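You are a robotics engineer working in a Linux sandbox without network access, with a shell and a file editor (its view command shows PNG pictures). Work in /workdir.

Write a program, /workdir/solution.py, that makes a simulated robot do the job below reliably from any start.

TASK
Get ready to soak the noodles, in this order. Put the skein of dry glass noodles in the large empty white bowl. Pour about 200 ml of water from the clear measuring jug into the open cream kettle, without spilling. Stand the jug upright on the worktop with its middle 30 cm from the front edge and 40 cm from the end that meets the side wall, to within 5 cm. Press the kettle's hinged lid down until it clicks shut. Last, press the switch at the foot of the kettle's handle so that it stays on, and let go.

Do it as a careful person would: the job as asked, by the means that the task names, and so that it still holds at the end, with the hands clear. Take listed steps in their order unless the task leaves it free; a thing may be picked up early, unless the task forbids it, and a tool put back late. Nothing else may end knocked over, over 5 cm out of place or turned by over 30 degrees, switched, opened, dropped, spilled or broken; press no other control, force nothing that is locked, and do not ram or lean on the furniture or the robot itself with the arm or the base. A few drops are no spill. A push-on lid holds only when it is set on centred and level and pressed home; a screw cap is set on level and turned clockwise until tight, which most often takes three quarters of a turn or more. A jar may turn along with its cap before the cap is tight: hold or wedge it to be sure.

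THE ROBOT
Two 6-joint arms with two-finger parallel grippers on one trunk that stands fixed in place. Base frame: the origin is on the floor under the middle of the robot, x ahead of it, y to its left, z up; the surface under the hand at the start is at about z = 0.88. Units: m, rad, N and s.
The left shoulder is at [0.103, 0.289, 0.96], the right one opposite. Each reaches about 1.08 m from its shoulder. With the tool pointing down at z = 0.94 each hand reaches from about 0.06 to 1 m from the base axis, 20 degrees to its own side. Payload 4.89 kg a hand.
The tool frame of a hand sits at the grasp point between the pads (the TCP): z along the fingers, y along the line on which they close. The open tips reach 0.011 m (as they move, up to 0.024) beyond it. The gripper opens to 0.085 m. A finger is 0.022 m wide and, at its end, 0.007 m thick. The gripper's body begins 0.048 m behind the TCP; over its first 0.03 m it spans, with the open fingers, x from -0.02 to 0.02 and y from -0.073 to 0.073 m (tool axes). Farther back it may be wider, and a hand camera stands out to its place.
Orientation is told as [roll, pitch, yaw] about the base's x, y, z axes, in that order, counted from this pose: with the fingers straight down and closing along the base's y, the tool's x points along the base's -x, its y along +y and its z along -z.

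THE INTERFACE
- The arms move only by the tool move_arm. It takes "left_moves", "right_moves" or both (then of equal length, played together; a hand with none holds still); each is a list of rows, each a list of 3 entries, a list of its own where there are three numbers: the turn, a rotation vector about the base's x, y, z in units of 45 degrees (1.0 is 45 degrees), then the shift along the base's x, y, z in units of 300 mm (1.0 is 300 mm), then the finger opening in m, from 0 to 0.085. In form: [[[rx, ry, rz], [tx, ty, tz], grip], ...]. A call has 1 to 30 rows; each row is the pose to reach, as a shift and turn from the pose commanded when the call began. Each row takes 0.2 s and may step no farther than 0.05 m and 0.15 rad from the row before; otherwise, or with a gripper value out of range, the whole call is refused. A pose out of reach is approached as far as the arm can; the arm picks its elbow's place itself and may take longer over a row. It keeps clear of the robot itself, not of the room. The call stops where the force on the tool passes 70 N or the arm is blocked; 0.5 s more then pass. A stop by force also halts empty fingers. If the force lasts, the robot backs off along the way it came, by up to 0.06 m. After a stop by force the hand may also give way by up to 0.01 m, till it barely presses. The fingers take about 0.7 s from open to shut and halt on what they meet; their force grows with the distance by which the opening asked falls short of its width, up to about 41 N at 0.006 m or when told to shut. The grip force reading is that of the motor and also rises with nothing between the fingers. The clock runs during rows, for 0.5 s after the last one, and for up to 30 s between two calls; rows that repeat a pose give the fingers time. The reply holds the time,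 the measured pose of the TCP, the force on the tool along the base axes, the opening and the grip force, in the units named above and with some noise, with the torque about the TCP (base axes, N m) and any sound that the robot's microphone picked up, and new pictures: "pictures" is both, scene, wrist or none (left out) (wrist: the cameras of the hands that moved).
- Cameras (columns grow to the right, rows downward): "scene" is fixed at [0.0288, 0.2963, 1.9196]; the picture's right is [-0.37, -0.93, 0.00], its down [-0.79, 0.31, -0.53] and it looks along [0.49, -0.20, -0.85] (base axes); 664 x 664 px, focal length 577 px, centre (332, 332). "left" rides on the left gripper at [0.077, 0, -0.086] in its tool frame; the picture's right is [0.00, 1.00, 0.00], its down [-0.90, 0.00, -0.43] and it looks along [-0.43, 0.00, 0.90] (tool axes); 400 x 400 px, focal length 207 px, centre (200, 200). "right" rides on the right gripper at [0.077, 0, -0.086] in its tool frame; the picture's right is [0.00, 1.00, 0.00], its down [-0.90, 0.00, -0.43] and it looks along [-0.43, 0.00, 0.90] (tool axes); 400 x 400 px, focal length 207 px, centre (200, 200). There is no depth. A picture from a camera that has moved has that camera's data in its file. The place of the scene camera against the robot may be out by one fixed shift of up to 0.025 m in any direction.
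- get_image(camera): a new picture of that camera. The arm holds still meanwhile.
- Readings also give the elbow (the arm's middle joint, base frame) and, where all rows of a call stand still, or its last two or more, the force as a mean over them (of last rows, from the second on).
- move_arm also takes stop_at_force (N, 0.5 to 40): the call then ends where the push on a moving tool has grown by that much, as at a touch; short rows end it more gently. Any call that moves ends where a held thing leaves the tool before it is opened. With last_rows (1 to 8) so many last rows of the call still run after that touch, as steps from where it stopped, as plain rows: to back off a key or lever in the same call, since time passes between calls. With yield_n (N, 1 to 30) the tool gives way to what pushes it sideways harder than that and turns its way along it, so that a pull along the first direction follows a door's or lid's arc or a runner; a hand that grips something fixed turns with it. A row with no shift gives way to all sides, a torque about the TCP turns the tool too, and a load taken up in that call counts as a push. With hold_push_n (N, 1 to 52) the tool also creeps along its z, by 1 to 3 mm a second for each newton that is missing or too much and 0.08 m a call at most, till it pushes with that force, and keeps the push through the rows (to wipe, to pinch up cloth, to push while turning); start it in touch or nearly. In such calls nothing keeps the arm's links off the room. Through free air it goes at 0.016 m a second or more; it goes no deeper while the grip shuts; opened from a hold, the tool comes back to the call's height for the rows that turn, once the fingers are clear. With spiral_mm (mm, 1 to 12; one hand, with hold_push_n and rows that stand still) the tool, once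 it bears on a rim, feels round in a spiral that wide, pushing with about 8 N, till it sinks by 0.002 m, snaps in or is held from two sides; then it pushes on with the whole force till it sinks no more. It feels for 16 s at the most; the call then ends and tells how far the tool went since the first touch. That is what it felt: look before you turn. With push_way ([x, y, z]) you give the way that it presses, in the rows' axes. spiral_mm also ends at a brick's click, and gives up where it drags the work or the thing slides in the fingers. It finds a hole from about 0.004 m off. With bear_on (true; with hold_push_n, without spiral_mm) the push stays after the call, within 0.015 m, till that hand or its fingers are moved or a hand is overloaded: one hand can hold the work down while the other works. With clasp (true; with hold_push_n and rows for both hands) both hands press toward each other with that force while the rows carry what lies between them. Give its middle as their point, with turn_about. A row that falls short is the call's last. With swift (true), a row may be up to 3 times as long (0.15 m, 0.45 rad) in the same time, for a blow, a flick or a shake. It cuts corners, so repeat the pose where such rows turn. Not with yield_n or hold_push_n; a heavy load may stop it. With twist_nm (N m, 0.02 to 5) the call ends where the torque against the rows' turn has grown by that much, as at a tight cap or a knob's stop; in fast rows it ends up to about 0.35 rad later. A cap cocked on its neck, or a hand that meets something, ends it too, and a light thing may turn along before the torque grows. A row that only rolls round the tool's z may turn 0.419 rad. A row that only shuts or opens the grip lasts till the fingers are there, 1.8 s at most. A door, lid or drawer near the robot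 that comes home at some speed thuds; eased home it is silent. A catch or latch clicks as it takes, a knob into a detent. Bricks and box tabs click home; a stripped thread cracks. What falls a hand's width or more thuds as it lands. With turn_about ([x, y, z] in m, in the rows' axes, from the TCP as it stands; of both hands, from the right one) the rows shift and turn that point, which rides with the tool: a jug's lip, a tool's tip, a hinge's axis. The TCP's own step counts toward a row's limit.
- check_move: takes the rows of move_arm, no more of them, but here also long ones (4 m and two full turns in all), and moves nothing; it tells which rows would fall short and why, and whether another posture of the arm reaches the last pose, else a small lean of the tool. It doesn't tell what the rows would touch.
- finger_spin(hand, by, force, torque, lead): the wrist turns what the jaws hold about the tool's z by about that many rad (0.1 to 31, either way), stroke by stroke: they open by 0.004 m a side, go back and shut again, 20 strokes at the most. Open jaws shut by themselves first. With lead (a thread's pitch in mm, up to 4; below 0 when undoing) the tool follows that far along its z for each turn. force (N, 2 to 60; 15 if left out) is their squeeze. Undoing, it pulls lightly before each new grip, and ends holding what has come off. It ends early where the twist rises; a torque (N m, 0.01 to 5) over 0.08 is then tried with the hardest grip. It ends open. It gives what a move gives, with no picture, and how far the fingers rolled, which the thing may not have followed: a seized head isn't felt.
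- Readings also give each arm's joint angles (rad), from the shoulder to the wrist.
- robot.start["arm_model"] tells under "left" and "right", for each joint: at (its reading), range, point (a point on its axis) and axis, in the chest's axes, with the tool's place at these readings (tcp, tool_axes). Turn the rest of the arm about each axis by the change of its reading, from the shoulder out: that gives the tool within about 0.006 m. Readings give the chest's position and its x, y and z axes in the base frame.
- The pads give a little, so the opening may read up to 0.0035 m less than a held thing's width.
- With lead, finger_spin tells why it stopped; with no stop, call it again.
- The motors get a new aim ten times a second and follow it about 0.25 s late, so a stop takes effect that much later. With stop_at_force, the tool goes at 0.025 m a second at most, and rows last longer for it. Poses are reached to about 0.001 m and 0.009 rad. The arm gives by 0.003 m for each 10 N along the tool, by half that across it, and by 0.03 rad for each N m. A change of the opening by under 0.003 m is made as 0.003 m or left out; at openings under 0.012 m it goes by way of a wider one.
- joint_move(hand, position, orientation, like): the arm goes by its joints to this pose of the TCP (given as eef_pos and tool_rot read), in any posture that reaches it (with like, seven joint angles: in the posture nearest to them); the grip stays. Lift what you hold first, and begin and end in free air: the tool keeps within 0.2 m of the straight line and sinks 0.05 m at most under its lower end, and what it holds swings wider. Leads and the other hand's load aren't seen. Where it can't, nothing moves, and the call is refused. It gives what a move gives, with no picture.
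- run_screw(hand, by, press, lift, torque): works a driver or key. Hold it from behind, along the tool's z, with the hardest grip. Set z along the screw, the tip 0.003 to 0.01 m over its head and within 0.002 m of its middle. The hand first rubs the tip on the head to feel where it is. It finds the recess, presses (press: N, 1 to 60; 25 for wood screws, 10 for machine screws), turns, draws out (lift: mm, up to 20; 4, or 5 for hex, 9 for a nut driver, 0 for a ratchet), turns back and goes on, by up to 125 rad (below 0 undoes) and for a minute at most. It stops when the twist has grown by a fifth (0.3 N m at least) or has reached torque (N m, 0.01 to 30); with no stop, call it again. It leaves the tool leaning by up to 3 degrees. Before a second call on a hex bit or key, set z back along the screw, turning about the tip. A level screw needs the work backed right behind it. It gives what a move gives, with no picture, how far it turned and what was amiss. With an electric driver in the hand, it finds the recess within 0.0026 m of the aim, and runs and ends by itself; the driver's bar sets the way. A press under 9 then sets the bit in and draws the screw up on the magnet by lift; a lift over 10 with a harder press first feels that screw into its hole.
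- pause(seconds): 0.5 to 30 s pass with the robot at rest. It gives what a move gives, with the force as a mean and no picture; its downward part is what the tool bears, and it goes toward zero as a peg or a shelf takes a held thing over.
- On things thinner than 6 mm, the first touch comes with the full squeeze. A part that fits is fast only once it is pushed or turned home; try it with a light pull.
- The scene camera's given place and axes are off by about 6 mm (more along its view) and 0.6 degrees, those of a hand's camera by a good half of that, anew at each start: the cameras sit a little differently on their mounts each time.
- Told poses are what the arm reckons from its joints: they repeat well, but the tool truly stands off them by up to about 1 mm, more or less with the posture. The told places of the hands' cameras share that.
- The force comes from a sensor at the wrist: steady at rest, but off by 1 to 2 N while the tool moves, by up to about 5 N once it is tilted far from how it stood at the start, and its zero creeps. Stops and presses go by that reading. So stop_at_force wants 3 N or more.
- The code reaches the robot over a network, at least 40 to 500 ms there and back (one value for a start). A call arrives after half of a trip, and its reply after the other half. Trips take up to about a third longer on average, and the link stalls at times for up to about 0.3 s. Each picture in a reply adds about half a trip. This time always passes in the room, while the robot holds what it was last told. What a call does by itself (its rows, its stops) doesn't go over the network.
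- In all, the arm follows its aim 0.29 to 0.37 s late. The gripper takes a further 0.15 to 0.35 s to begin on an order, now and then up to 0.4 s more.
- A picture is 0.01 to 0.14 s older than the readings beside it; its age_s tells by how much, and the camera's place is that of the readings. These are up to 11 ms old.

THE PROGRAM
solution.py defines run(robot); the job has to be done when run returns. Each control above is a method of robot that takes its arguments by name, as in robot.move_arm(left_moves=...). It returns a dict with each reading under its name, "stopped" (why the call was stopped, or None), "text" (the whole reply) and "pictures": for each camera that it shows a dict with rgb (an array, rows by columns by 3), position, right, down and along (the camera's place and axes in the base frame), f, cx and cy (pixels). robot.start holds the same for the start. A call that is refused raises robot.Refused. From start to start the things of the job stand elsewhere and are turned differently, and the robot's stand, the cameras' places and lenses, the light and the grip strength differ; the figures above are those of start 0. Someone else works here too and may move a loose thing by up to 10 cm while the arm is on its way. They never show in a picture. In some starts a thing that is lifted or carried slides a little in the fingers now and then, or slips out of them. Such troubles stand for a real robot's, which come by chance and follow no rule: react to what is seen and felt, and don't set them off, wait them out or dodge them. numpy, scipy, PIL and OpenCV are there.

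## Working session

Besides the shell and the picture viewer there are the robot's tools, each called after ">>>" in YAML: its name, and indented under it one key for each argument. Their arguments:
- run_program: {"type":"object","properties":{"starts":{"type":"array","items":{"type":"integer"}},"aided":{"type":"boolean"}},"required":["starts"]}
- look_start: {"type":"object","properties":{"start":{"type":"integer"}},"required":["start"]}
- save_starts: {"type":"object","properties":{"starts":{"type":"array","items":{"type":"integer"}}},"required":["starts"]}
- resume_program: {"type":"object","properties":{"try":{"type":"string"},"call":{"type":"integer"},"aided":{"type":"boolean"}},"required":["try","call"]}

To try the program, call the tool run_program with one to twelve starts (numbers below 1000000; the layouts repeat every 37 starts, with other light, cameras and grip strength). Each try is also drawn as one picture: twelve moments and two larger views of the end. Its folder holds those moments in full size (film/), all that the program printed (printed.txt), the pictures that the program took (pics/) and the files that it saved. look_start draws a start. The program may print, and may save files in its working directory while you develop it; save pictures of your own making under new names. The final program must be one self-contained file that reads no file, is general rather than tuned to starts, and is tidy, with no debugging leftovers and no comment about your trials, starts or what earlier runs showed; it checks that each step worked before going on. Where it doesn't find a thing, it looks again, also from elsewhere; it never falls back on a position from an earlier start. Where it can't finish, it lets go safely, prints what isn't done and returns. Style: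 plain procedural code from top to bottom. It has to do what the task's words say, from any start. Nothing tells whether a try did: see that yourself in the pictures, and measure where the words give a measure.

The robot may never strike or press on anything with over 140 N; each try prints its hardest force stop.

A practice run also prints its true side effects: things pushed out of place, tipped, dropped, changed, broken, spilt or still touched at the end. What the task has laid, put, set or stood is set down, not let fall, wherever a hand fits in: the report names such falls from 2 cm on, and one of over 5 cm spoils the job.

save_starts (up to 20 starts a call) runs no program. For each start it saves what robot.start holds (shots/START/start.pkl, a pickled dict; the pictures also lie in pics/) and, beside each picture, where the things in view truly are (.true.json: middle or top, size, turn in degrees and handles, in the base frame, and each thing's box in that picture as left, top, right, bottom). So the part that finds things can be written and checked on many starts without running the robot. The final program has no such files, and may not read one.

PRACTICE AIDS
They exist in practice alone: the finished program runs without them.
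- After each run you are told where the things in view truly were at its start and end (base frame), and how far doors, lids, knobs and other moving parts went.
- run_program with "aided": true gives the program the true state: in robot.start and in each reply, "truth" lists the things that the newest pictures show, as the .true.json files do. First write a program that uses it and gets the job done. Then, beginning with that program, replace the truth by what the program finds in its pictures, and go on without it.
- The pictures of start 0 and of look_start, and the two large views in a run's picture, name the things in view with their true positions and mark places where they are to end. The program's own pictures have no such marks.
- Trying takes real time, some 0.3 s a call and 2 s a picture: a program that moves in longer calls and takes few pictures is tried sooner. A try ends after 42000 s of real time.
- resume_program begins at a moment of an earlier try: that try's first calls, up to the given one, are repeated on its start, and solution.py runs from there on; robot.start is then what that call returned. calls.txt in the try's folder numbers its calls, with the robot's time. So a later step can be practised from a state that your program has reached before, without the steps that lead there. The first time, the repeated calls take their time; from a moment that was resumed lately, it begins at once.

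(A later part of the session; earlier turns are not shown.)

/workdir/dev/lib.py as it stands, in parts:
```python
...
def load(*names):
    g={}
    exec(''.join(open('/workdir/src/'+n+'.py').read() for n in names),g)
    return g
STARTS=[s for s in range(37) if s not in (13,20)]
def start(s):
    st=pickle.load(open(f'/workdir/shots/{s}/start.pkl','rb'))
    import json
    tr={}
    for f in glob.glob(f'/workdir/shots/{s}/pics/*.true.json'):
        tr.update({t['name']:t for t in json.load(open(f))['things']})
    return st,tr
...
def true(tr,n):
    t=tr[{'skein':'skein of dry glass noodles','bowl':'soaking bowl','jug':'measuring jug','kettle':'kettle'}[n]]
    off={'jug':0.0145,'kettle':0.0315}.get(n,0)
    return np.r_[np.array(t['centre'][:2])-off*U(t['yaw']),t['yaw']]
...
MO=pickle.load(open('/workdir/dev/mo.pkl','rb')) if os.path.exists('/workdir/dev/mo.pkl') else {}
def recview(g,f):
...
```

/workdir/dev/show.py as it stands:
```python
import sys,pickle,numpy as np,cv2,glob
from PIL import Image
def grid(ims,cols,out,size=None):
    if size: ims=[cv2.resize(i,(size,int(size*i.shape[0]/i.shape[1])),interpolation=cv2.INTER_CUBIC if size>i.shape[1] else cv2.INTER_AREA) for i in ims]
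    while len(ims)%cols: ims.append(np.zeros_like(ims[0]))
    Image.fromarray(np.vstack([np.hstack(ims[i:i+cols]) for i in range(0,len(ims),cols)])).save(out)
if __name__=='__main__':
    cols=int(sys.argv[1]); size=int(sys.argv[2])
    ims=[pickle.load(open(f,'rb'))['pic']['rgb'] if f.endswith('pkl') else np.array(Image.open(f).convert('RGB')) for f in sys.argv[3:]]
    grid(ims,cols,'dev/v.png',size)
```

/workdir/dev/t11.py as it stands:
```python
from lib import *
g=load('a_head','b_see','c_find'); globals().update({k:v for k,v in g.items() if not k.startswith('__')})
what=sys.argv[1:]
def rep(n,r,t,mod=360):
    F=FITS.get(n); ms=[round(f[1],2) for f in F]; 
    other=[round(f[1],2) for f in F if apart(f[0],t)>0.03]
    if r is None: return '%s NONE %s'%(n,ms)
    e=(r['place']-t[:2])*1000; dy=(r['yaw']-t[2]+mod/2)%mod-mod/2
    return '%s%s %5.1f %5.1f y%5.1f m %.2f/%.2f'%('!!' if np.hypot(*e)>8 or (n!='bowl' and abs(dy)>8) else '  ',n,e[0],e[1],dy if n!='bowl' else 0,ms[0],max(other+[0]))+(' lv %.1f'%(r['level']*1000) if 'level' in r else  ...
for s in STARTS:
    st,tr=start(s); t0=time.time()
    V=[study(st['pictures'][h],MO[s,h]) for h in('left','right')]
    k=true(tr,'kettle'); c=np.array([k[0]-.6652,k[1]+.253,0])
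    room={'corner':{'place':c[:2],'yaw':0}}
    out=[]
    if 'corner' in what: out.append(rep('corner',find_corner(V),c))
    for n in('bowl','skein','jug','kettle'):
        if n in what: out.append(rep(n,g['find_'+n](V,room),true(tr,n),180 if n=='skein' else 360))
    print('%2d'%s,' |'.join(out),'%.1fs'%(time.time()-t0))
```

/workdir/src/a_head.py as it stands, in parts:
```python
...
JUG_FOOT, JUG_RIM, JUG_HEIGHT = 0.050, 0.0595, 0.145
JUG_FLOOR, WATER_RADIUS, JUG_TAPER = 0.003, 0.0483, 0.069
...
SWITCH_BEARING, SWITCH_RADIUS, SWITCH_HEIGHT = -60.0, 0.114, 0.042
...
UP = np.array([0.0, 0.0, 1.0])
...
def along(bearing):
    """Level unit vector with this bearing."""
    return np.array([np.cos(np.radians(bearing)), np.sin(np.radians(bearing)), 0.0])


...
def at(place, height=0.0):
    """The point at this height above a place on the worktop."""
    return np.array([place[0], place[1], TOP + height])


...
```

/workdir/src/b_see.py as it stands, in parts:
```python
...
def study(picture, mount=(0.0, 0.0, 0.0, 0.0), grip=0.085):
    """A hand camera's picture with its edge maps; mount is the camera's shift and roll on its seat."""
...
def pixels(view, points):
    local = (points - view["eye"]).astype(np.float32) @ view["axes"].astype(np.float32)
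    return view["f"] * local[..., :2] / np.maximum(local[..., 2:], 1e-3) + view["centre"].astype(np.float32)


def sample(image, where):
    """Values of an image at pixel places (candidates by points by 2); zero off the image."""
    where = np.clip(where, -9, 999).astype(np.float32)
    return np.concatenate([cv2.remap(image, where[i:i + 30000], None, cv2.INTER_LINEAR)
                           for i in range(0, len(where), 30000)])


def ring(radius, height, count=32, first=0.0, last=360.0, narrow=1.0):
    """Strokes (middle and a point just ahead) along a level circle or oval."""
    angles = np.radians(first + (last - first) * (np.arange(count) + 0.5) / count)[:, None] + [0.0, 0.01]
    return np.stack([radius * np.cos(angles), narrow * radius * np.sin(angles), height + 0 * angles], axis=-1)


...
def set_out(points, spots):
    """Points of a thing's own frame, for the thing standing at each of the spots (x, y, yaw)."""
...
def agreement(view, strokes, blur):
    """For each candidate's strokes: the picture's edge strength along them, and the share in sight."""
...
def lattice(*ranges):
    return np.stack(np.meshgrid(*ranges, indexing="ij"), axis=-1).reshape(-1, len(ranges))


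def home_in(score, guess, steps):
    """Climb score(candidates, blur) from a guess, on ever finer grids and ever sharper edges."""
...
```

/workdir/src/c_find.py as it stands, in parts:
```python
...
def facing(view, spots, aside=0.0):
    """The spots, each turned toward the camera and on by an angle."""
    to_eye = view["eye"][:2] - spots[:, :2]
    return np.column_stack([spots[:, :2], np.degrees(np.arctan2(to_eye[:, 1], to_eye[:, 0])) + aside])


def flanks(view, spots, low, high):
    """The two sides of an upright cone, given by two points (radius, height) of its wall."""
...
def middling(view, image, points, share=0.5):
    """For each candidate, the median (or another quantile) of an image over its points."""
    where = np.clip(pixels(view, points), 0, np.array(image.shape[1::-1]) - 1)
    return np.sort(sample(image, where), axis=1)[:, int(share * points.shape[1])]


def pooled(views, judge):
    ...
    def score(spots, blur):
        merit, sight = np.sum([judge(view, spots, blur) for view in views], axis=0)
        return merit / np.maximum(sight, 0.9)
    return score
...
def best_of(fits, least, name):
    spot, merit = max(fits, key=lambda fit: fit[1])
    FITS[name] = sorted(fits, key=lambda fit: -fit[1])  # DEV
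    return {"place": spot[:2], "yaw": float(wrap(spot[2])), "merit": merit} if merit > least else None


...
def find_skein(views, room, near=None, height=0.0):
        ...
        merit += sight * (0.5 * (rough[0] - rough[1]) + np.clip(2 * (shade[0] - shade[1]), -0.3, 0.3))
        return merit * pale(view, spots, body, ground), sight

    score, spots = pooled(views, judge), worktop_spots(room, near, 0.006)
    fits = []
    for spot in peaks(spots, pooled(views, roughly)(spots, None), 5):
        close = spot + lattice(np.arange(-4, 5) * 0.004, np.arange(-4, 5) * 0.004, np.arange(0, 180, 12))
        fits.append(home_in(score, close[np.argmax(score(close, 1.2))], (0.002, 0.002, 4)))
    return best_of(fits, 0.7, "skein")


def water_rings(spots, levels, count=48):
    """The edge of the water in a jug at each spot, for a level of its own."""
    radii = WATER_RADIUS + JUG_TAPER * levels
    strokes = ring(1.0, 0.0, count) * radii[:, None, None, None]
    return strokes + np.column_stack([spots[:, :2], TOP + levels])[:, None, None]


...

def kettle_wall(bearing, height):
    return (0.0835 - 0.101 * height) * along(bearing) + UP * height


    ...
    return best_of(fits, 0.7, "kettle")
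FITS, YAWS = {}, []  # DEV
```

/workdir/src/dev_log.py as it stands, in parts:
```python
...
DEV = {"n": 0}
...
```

```bash
cd /workdir; python3 - <<'E'
s=open('/workdir/src/c_find.py').read()
s=s.replace('''def kettle_wall(''','''def find_level(view, jug):
    """The jug's place and water level in a low side view; the edge of its floor is the reference."""
    floor = ring(WATER_RADIUS, JUG_FLOOR, 24, -55, 55)

    def glass(spots, blur):
        sides = flanks(view, spots, (JUG_FOOT + 0.001, 0.005), (JUG_FOOT + 0.006, 0.08))
        return (agreement(view, set_out(floor, facing(view, spots)), blur)[0] + agreement(view, sides, blur)[0]) / 2

    def water(spots, blur):
        # The tint ends at the surface's far edge.
        far = facing(view, spots, 180.0)
        below, above = (middling(view, view["cool"], set_out(ring(WATER_RADIUS, rise, 9, -40, 40)[:, 0], far)
                                 + np.outer(spots[:, 3], UP)[:, None]) for rise in (-0.003, 0.005))
        return agreement(view, water_rings(spots, spots[:, 3]), blur)[0] + np.clip(5 * (below - above), -0.3, 0.3)

    def score(spots, blur):
        return (glass(spots, blur) + water(spots, blur)) / 2

    span = np.arange(-5, 6) * 0.0015
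    spots = np.append(jug["place"], [0, 0]) + lattice(span, span, [0], np.arange(0.004, 0.075, 0.001))
    spot, merit = home_in(score, spots[np.argmax(score(spots, 1.2))], (0.0005, 0.0005, 0, 0.0005))
    FITS["level"] = [(spot, merit), glass(spot[None], 0.3), water(spot[None], 0.3)]  # DEV
    return dict(jug, place=spot[:2], level=spot[3], merit=merit) if merit > 1.0 else None


def millilitres(level):
    radii = WATER_RADIUS + JUG_TAPER * np.array([JUG_FLOOR, level])
    return 1e6 * np.pi * (radii[1] ** 3 - radii[0] ** 3) / (3 * JUG_TAPER)


def bowl_holds_skein(view, bowl):
    """Whether the middle of the bowl shows the skein's strands rather than smooth china."""
    middle = np.concatenate([ring(radius, 0.05, 24)[:, 0] for radius in np.arange(0.006, 0.05, 0.004)])
    rough = sample(view["rough"], pixels(view, set_out(middle, [np.append(bowl["place"], 0)])))
    FITS["inbowl"] = np.mean(rough > 1.0), np.mean(rough)  # DEV
    return np.mean(rough > 1.0) > 0.4


def kettle_wall(''')
s=s.replace('''FITS, YAWS = {}, []  # DEV
''','''

def lamp_is_lit(view, paddle):
    """Whether a spot on the black switch outshines the worktop."""
    points = paddle + lattice(*[np.arange(-0.008, 0.0081, 0.001)] * 2, [-0.01])
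    FITS["lamp"] = sample(view["bright"], pixels(view, points[None])).max() - np.median(view["bright"][:220])  # DEV
    return sample(view["bright"], pixels(view, points[None])).max() > np.median(view["bright"][:220]) + 0.2
FITS, YAWS = {}, []  # DEV
''').replace("np.maximum(sight, 0.9)","np.maximum(sight, 0.75)").replace('return best_of(fits, 0.7, "skein")','return best_of(fits, 1.2, "skein")')
open('/workdir/src/c_find.py','w').write(s)
E
cat > dev/t16.py <<'E'
from lib import *
import re
g=load('a_head','b_see','c_find'); globals().update({k:v for k,v in g.items() if not k.startswith('__')})
for f in sorted(glob.glob(sys.argv[1]+'/v*.png'))+['runs/004_start4/j%d.pkl'%i for i in (3,4)]:
    if 'pkl' in f or re.search('level|jugside|released',f):
        v,tr,d=recview(g,f); t=true(tr,'jug'); t0=time.time()
        r=find_level(v,{'place':t[:2]+[.002,-.003],'yaw':t[2]}); (sp,m),a,b=FITS['level']
        print(f[5:].ljust(40),((sp[:2]-t[:2])*1000).round(1),'lv %.1f ml %.0f m %.2f glass %.2f water %.2f'%(sp[3]*1000,millilitres(sp[3]),m,a[0],b[0]),'%.1fs'%(time.time()-t0))
    if 'inbowl' in f:
        v,tr,d=recview(g,f); bowl_holds_skein(v,{'place':true(tr,'bowl')[:2]}); print(f,FITS['inbowl'])
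    if 'switcho' in f:
        v,tr,d=recview(g,f); k=true(tr,'kettle'); lamp_is_lit(v,at(k,SWITCH_HEIGHT)+SWITCH_RADIUS*along(k[2]+SWITCH_BEARING)); print(f,FITS['lamp'])
o=[]
for s in STARTS:
    st,tr=start(s); bowl_holds_skein(study(st['pictures']['right'],MO[s,'right']),{'place':true(tr,'bowl')[:2]}); o.append(FITS['inbowl'])
print(np.round(o,2).T)
E
python3 dev/t16.py 'runs/010*'; python3 dev/t11.py bowl skein jug | cut -c1-150
```

```text
runs/010_start3/v12_inbowl.png (np.float64(0.8977272727272727), np.float32(2.0590186))
010_start3/v18_levelbefore.png           [ 0.8 -1.1] lv 41.2 ml 298 m 1.50 glass 0.93 water 2.06 0.1s
010_start3/v19_levelbeforelow.png        [ 1.6 -1.1] lv 41.1 ml 297 m 1.50 glass 1.81 water 1.19 0.1s
010_start3/v20_jugside.png               [ 1.9 -1.5] lv 41.6 ml 301 m 1.25 glass 1.42 water 1.07 0.1s
010_start3/v29_released.png              [ 1.8 -1.1] lv 13.7 ml 80 m 1.80 glass 2.03 water 1.56 0.1s
010_start3/v30_levelafter.png            [ 6.9 -1.3] lv 8.5 ml 41 m 1.45 glass 1.59 water 1.30 0.1s
010_start3/v31_levelafterlow.png         [ 2.1 -0.6] lv 14.2 ml 84 m 1.57 glass 1.52 water 1.61 0.1s
runs/010_start36/v12_inbowl.png (np.float64(0.9431818181818182), np.float32(2.656945))
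010_start36/v18_levelbefore.png          [2.3 0.5] lv 34.5 ml 243 m 1.76 glass 1.06 water 2.46 0.1s
010_start36/v19_levelbeforelow.png       [-0.2  0.2] lv 35.2 ml 249 m 1.51 glass 1.74 water 1.28 0.1s
010_start36/v20_jugside.png              [-0.3  1.8] lv 36.0 ml 256 m 1.32 glass 1.61 water 1.02 0.1s
010_start36/v29_released.png             [1. 2.] lv 7.8 ml 36 m 2.02 glass 2.08 water 1.96 0.1s
010_start36/v30_levelafter.png           [3.6 0.2] lv 4.4 ml 11 m 2.01 glass 1.85 water 2.18 0.1s
010_start36/v31_levelafterlow.png        [-0.2  1. ] lv 6.9 ml 29 m 1.65 glass 1.75 water 1.54 0.1s
runs/010_start36/v35_switchoff.png -0.59310913
runs/010_start36/v36_switchon.png 0.87951326
004_start4/j3.pkl                        [ 0.3 -0.6] lv 38.4 ml 275 m 1.64 glass 1.94 water 1.35 0.1s
004_start4/j4.pkl                        [ 0.2 -0.8] lv 38.5 ml 276 m 1.68 glass 1.94 water 1.41 0.1s
[[0.2  0.48 0.26 0.37 0.66 0.42 0.07 0.51 0.38 0.7  0.73 0.13 0.13 0.42
  0.26 0.62 0.43 0.14 0.15 0.59 0.77 0.22 0.57 0.69 0.65 0.35 0.32 0.47
  0.69 0.23 0.   0.33 0.36 0.52 0.42]
 [0.64 1.13 0.82 0.92 1.47 0.94 0.44 1.07 1.05 1.49 1.32 0.53 0.62 0.94
  0.71 1.29 1.07 0.72 0.53 1.28 1.57 0.74 1.25 1.48 1.14 0.87 0.89 0.98
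  1.25 0.77 0.32 0.91 0.87 1.06 0.95]]
 0   bowl   0.2   0.3 y  0.0 m 2.13/0.59 |  skein  -2.9  -0.3 y -0.3 m 1.79/0.84 |  jug  -2.1   0.3 y  0.2 m 1.26/0.45 lv 41.7 1.7s
 1   bowl  -1.7   1.5 y  0.0 m 1.86/0.45 |  skein   0.8   0.7 y  2.0 m 1.68/0.97 |  jug  -0.6   0.6 y  1.2 m 0.97/0.34 lv 35.0 1.6s
 2   bowl   1.0   0.1 y  0.0 m 1.85/0.57 |  skein  -3.9  -4.3 y -4.8 m 1.50/0.93 |  jug  -7.8  -0.4 y -4.1 m 0.83/0.34 lv 17.0 1.6s
 3   bowl  -1.0  -1.4 y  0.0 m 2.15/0.55 |  skein  -1.6  -0.8 y -2.1 m 1.54/0.83 |!!jug  -2.6  -1.2 y-23.6 m 0.70/0.24 lv 42.2 1.6s
 4   bowl  -0.0   2.5 y  0.0 m 1.86/0.47 |  skein  -2.0  -2.1 y -0.2 m 1.84/1.07 |  jug  -2.5   0.8 y  0.8 m 0.77/0.42 lv 43.4 1.6s
 5   bowl   3.4   1.9 y  0.0 m 1.70/0.56 |  skein   1.8   1.8 y -1.6 m 1.35/0.99 |  jug  -5.6   2.3 y  2.8 m 0.84/0.47 lv 23.1 1.6s
 6   bowl   0.4   0.4 y  0.0 m 2.24/0.60 |  skein   1.3  -0.8 y -3.0 m 1.64/0.68 |  jug   0.9  -0.3 y  0.5 m 0.99/0.40 lv 35.0 1.5s
 7   bowl  -2.4  -2.1 y  0.0 m 2.32/0.49 |  skein  -1.2  -1.4 y  2.0 m 1.58/0.71 |!!jug   1.3  -2.9 y140.8 m 0.72/0.47 lv 36.7 1.5s
 8   bowl  -0.4   2.0 y  0.0 m 2.37/0.65 |  skein  -2.2  -0.1 y -0.8 m 1.68/0.98 |  jug  -1.2   0.7 y -1.3 m 0.80/0.21 lv 42.3 1.5s
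 9   bowl  -0.4  -0.8 y  0.0 m 1.86/0.41 |  skein  -0.2  -1.7 y -1.4 m 1.61/1.11 |  jug   0.6   0.9 y  1.3 m 0.84/0.29 lv 17.0 1.5s
10   bowl  -1.1  -0.2 y  0.0 m 2.40/0.53 |  skein  -2.8  -0.4 y -2.3 m 1.40/0.61 |  jug  -1.6  -1.6 y  0.6 m 1.06/0.23 lv 39.8 1.5s
11   bowl  -2.9  -1.9 y  0.0 m 1.85/0.56 |  skein   0.7  -1.0 y -1.6 m 1.61/0.71 |  jug   0.9  -1.0 y -1.1 m 0.88/0.16 lv 35.0 1.5s
12   bowl  -0.5   0.8 y  0.0 m 2.21/0.49 |  skein   0.3  -1.1 y -2.5 m 1.36/0.82 |  jug   0.3  -0.7 y  1.3 m 1.29/0.41 lv 17.6 1.5s
14   bowl  -4.4   1.2 y  0.0 m 2.08/0.47 |  skein  -2.6   2.0 y  2.8 m 1.74/0.95 |  jug  -2.2   2.3 y -0.7 m 0.97/0.34 lv 38.4 1.5s
15   bowl   0.0  -1.1 y  0.0 m 2.10/0.59 |  skein  -2.3   0.2 y -0.9 m 1.34/0.88 |  jug  -0.9  -2.3 y  1.1 m 0.95/0.44 lv 40.2 1.5s
16   bowl  -0.4   1.5 y  0.0 m 2.06/0.64 |  skein  -0.6   0.5 y -0.5 m 1.56/0.94 |!!jug  -1.3   0.8 y-119.5 m 0.84/0.14 lv 41.7 1.5s
17   bowl  -0.5  -0.2 y  0.0 m 2.25/0.65 |  skein   0.4  -0.2 y  0.4 m 1.43/1.05 |  jug  -1.0  -0.6 y -1.0 m 1.14/0.48 lv 40.0 1.5s
18   bowl  -2.1  -1.5 y  0.0 m 2.18/0.47 |  skein  -4.1  -2.5 y -1.9 m 1.58/0.97 |!!jug  -2.3  -2.1 y-122.0 m 0.90/0.00 lv 38.9 1.5s
19   bowl   0.9   0.9 y  0.0 m 2.82/0.84 |  skein   0.8  -0.6 y -1.4 m 1.68/0.57 |  jug   0.6   0.1 y  1.2 m 1.29/0.49 lv 39.3 1.4s
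21   bowl   0.4   2.1 y  0.0 m 1.61/0.33 |  skein  -0.6   3.8 y  4.2 m 1.51/0.66 |  jug  -1.9   3.1 y  2.8 m 0.77/0.18 lv 42.0 1.5s
22   bowl   1.4  -1.4 y  0.0 m 2.02/0.56 |  skein  -0.2  -0.8 y -3.4 m 1.31/0.74 |  jug   0.9  -1.2 y -0.0 m 1.03/0.35 lv 36.8 1.5s
23   bowl   0.9  -1.6 y  0.0 m 2.17/0.90 |  skein  -0.7  -2.5 y  0.4 m 1.50/1.07 |  jug   0.6  -2.0 y  1.3 m 0.91/0.25 lv 38.7 1.4s
24   bowl   1.1   0.1 y  0.0 m 1.97/0.65 |  skein   1.5   2.2 y  1.3 m 1.59/1.01 |  jug   1.6   2.1 y -0.5 m 0.93/0.45 lv 32.0 1.5s
25   bowl  -2.0   0.8 y  0.0 m 1.74/0.59 |  skein  -0.7   0.5 y  1.0 m 1.62/0.76 |  jug  -1.2   0.7 y  0.4 m 0.86/0.43 lv 35.0 1.5s
26   bowl  -3.5  -0.9 y  0.0 m 1.78/0.41 |  skein   0.8   0.6 y  1.6 m 1.41/1.12 |!!jug   1.8   1.2 y 66.7 m 1.02/0.20 lv 35.0 1.5s
27   bowl  -0.5   0.9 y  0.0 m 2.33/0.50 |  skein  -0.8  -0.6 y  3.4 m 1.50/0.92 |  jug  -2.3   0.1 y  0.3 m 0.98/0.39 lv 17.0 1.4s
28   bowl  -1.0   0.7 y  0.0 m 2.07/0.40 |  skein  -2.7   0.0 y -2.4 m 1.44/0.74 |  jug  -5.9  -0.9 y -1.2 m 0.84/0.31 lv 14.0 1.4s
29   bowl  -0.4   0.5 y  0.0 m 2.42/0.71 |  skein   0.2   1.2 y -0.3 m 1.69/0.83 |  jug  -0.7  -0.2 y  1.3 m 0.96/0.30 lv 37.7 1.4s
30   bowl  -2.8   0.5 y  0.0 m 1.94/0.50 |  skein  -3.4   2.5 y -0.5 m 1.77/0.70 |  jug  -2.7   3.5 y -2.7 m 0.97/0.38 lv 34.9 1.4s
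31   bowl   0.3   0.4 y  0.0 m 2.08/0.61 |  skein   0.1  -1.1 y  0.8 m 1.51/0.78 |  jug   0.3  -1.4 y -1.7 m 0.95/0.39 lv 43.0 1.4s
32   bowl  -0.9  -0.1 y  0.0 m 2.14/0.59 |  skein  -0.4  -2.0 y  0.9 m 2.00/0.78 |  jug   0.8  -1.6 y -1.2 m 0.78/0.40 lv 37.0 1.3s
33   bowl  -1.7   1.5 y  0.0 m 2.81/0.44 |  skein  -0.5  -2.2 y -0.4 m 1.52/0.95 |!!jug  -0.7  -1.5 y-73.2 m 0.89/0.41 lv 43.9 1.4s
34   bowl   1.7   1.6 y  0.0 m 2.21/0.64 |  skein   1.2   1.6 y -0.3 m 2.00/0.93 |  jug  -0.6   2.1 y  1.9 m 0.94/0.41 lv 38.3 1.4s
35   bowl  -2.0  -1.0 y  0.0 m 2.98/0.54 |skein NONE [1.02, 0.99, 0.84, 0.71, 0.61] |  jug  -1.4  -0.8 y  0.3 m 1.12/0.52 lv 41.0 1.4s
36   bowl   1.0  -2.3 y  0.0 m 1.79/0.49 |  skein   2.8   2.3 y -4.7 m 1.44/1.09 |  jug   0.3  -1.7 y  0.1 m 0.90/0.00 lv 40.8 1.4s
```

```bash
cd /workdir && ls . src dev runs && cat src/a_head.py
```

```text
.:
dev
pics
runs
shots
solution.py
src
start0

dev:
e1.py
e2.py
e3.py
e4.py
e5.py
kin.py
lib.py
lib0.py
m0.png
m1.png
m2.png
m3.png
mo.pkl
mont.py
mounts.pkl
rect.py
search.py
show.py
t1.py
t10.py
t11.py
t12.py
t13.py
t14.py
t15.py
t16.py
t2.py
t3.py
t4.py
t5.py
t6.py
t7.py
t8.py
t9.py
tab.py
v.png
v1.png

runs:
002_start1
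004_start4
005_start4
006_start4
007_start4
008_start4
009_start4
010_start3
010_start36

src:
a_head.py
b_see.py
b_truth.py
c_find.py
c_job0.py
dev_log.py
"""Get ready to soak the noodles.

Skein into the bowl, 200 ml from the jug into the kettle, jug to its place, lid shut, kettle on.
Lengths are in metres and angles in degrees; places are in the base frame.
"""
import cv2
import numpy as np
from scipy import ndimage, optimize
from scipy.spatial.transform import Rotation

# The job
POUR_ML = 200.0
GOAL_FROM_FRONT, GOAL_FROM_WALL = 0.30, 0.40

# The things (heights are above the worktop)
TOP = 0.88
SKEIN_LENGTH, SKEIN_WIDTH, SKEIN_HEIGHT = 0.100, 0.056, 0.030
BOWL_RADIUS, BOWL_FOOT, BOWL_HEIGHT = 0.0945, 0.035, 0.085
# Jug frame: origin under its axis, x toward the handle, z up.
JUG_FOOT, JUG_RIM, JUG_HEIGHT = 0.050, 0.0595, 0.145
JUG_FLOOR, WATER_RADIUS, JUG_TAPER = 0.003, 0.0483, 0.069
JUG_BAR = 0.094
JUG_LIP = np.array([-0.072, 0.0, 0.141])
# Water (ml) that stays in the jug when it is held at a tilt.
KEEPS_TILT = [35, 45, 50, 55, 60, 64, 68, 71, 74, 77, 80, 84]
KEEPS_ML = [700, 520, 430, 345, 265, 200, 148, 112, 80, 52, 28, 5]
# Kettle frame: origin under its axis, x toward the handle, z up.
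KETTLE_RIM = 0.212
LID_HINGE = np.array([0.0617, 0.0, 0.215])
LID_OPEN = 82.0
SWITCH_BEARING, SWITCH_RADIUS, SWITCH_HEIGHT = -60.0, 0.114, 0.042

# The robot
UP = np.array([0.0, 0.0, 1.0])
TOOL_DOWN = np.diag([-1.0, 1.0, -1.0])
CAMERA_IN_TOOL, CAMERA_TILT = np.array([0.077, 0.0, -0.086]), 25.46
# Half of the open hand's outline as its camera sees it: pad, finger link and palm (tool frame).
HAND_OUTLINE = [
    [(0.0101, 0.0500, 0.0094), (0.0101, 0.0420, 0.0094), (-0.0096, 0.0424, 0.0098),
     (-0.0098, 0.0424, -0.0080), (-0.0099, 0.0424, -0.0263)],
    [(0.0198, 0.0300, -0.0486), (0.0206, 0.0200, -0.0603)],
    [(0.0110, 0.0149, -0.0486), (0.0110, 0.0080, -0.0486), (0.0072, 0.0, -0.0486)],
    [(0.0060, 0.0177, -0.0488), (0.0017, 0.0226, -0.0486), (-0.0051, 0.0270, -0.0475)]]
FINGERTIP = 0.024
SHOULDER_HEIGHT, ARM_LENGTH, ARM_OFFSET, WRIST_LINK, HAND_LENGTH = 0.96, 0.817, 0.133, 0.100, 0.242
WRIST_TURN = 168.0
# Balls (x, y, z, radius in the tool frame) that hold the hand, its camera and its wrist.
HAND_BALLS = np.array([
    (0, 0.042, -0.005, 0.013), (0, -0.042, -0.005, 0.013), (0, 0.052, -0.035, 0.019),
    (0, -0.052, -0.035, 0.019), (0, 0.050, -0.065, 0.024), (0, -0.050, -0.065, 0.024),
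    (0, 0, -0.095, 0.045), (0, 0, -0.135, 0.045), (0, 0, -0.185, 0.045), (0, 0, -0.242, 0.06),
    (-0.04, 0, -0.11, 0.028), (0.08, 0, -0.092, 0.028), (0.05, 0, -0.11, 0.02)])


class NotDone(Exception):
    """A step of the job can't be finished."""


# ---------------------------------------------------------------- geometry

def turn(axis, angle):
    return Rotation.from_rotvec(np.asarray(axis, float) * np.radians(angle)).as_matrix()


def along(bearing):
    """Level unit vector with this bearing."""
    return np.array([np.cos(np.radians(bearing)), np.sin(np.radians(bearing)), 0.0])


def bearing_of(vector):
    return np.degrees(np.arctan2(vector[1], vector[0]))


def wrap(angle):
    return (angle + 180.0) % 360.0 - 180.0


def at(place, height=0.0):
    """The point at this height above a place on the worktop."""
    return np.array([place[0], place[1], TOP + height])


def apart(a, b):
    return float(np.hypot(a[0] - b[0], a[1] - b[1]))


def aim(bearing, pitch=90.0):
    """Tool axes for fingers that point along a bearing, pitched down (90 is straight down)."""
    return turn(UP, bearing) @ turn([0, 1, 0], pitch - 90.0) @ TOOL_DOWN


def heading_of(axes):
    return bearing_of(axes[:, 1]) - 90.0


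def arm_base(bot, hand):
    return np.array(bot["robot"].start["arm_model"][hand]["point"][0]) + UP * SHOULDER_HEIGHT


def arm_bearing(bot, hand, point, axes):
    """Bearing of the upright plane in which the arm lies at this tool pose."""
    wrist = point - HAND_LENGTH * axes[:, 2] - arm_base(bot, hand)
    offset = np.degrees(np.arcsin(min(1.0, ARM_OFFSET / np.hypot(wrist[0], wrist[1]))))
    return bearing_of(wrist) + (offset if hand == "left" else -offset)


def posture(bot, hand, point, axes):
    """Spare reach, the forearm's end and the last joint's angle at this tool pose."""
    across = along(arm_bearing(bot, hand, point, axes) + 90.0)
    link = np.cross(axes[:, 2], across)
    link /= np.linalg.norm(link)
    side = 1.0 if hand == "left" else -1.0
    forearm_end = point - HAND_LENGTH * axes[:, 2] - WRIST_LINK * link + side * ARM_OFFSET * across
    spare = ARM_LENGTH - np.linalg.norm(forearm_end - arm_base(bot, hand))
    return spare, forearm_end, np.degrees(np.arctan2(-axes[:, 1] @ link, -axes[:, 0] @ link))


# ---------------------------------------------------------------- motion

def pose(bot, hand):
    reply = bot["reply"]
    axes = Rotation.from_euler("xyz", reply[hand + "_tool_rot"]).as_matrix() @ TOOL_DOWN
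    return np.array(reply[hand + "_eef_pos"]), axes


def opening(bot, hand):
    return bot["reply"][hand + "_grip_width"]


def follow(bot, hand, poses, **options):
    """Play tool poses, one a row. Tells whether they all ran."""
    for first in range(0, len(poses), 30):
        here, axes = pose(bot, hand)
        rows = [[(Rotation.from_matrix(a @ axes.T).as_rotvec() / (np.pi / 4)).tolist(),
                 ((p - here) / 0.3).tolist(), bot["grip"][hand]] for p, a in poses[first:first + 30]]
        bot["reply"] = bot["robot"].move_arm(**{hand + "_moves": rows}, pictures="none", **options)
        bot["heard"] += str(bot["reply"].get("heard") or "")
        log(bot, hand)  # DEV
        if bot["reply"]["stopped"]:
            return False
    return True


def move(bot, hand, point, axes=None, step=0.035, swing=6.0, gentle=False, **options):
    """Go straight to a pose, turning the way that the wrist allows. Tells whether it got there."""
    here, now = pose(bot, hand)
    point = np.asarray(point, float)
    axes = now if axes is None else axes
    ends = [arm_bearing(bot, hand, p, a) for p, a in ((here, now), (point, axes))]
    spin = (ends[1] + wrap(heading_of(axes) - ends[1])) - (ends[0] + wrap(heading_of(now) - ends[0]))
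    tip = Rotation.from_matrix(turn(UP, -spin) @ axes @ now.T).as_rotvec(degrees=True)
    rows = max(1.0, np.linalg.norm(point - here) / step, np.hypot(spin, np.linalg.norm(tip)) / swing)
    count = int(np.ceil(rows * (1.6 if gentle else 1.0)))
    shares = np.arange(1, count + 1) / count
    if gentle:
        shares = (1 - np.cos(np.pi * shares)) / 2
    poses = [(here + s * (point - here), turn(UP, s * spin) @ turn(tip, s) @ now) for s in shares]
    return follow(bot, hand, poses, **options) and np.linalg.norm(pose(bot, hand)[0] - point) < 0.008


def go(bot, hand, point, axes=None, **options):
    """A move through free air, which has to arrive."""
    if not (move(bot, hand, point, axes, **options) or move(bot, hand, point, axes, **options)):
        raise NotDone("the %s hand can't get to %s" % (hand, np.round(point, 3)))


def shift(bot, hand, by, **options):
    return move(bot, hand, pose(bot, hand)[0] + by, **options)


def rise(bot, hand, height):
    """Go straight up until the tool is at least this high above the worktop."""
    here = pose(bot, hand)[0]
    if here[2] < TOP + height - 0.005:
        move(bot, hand, at(here, height))


def set_grip(bot, hand, width):
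    bot["grip"][hand] = float(np.clip(width, 0.0, 0.085))
    rows = [[[0, 0, 0], [0, 0, 0], bot["grip"][hand]]] * 3
    bot["reply"] = bot["robot"].move_arm(**{hand + "_moves": rows}, pictures="none")
    log(bot, hand)  # DEV
    return opening(bot, hand)


def weigh(bot, count=8):
    """Downward force on the left tool. The sensor settles anew after each move, so it is averaged."""
    readings = []
    for _ in range(count):
        grip = bot["grip"]["left"]
        rows = [[[0, 0, 0], [0, 0, z / 0.3], grip] for z in (0.003, 0.005, 0.003, 0.0)]
        bot["robot"].move_arm(left_moves=rows, pictures="none")
        bot["reply"] = bot["robot"].pause(seconds=0.6)
        readings.append(-bot["reply"]["left_mean force"][2])
    print("   weigh", readings, round(np.mean(readings), 3))  # DEV
    return float(np.mean(readings))


def park(bot, hand):
    """Take a hand up and out of the other one's way."""
    rise(bot, hand, 0.30)
    if hand == "left":
        go(bot, hand, [0.42, 0.36, 1.42], aim(0, 70))
    else:
        go(bot, hand, [0.28, -0.62, 1.30], aim(0))
```

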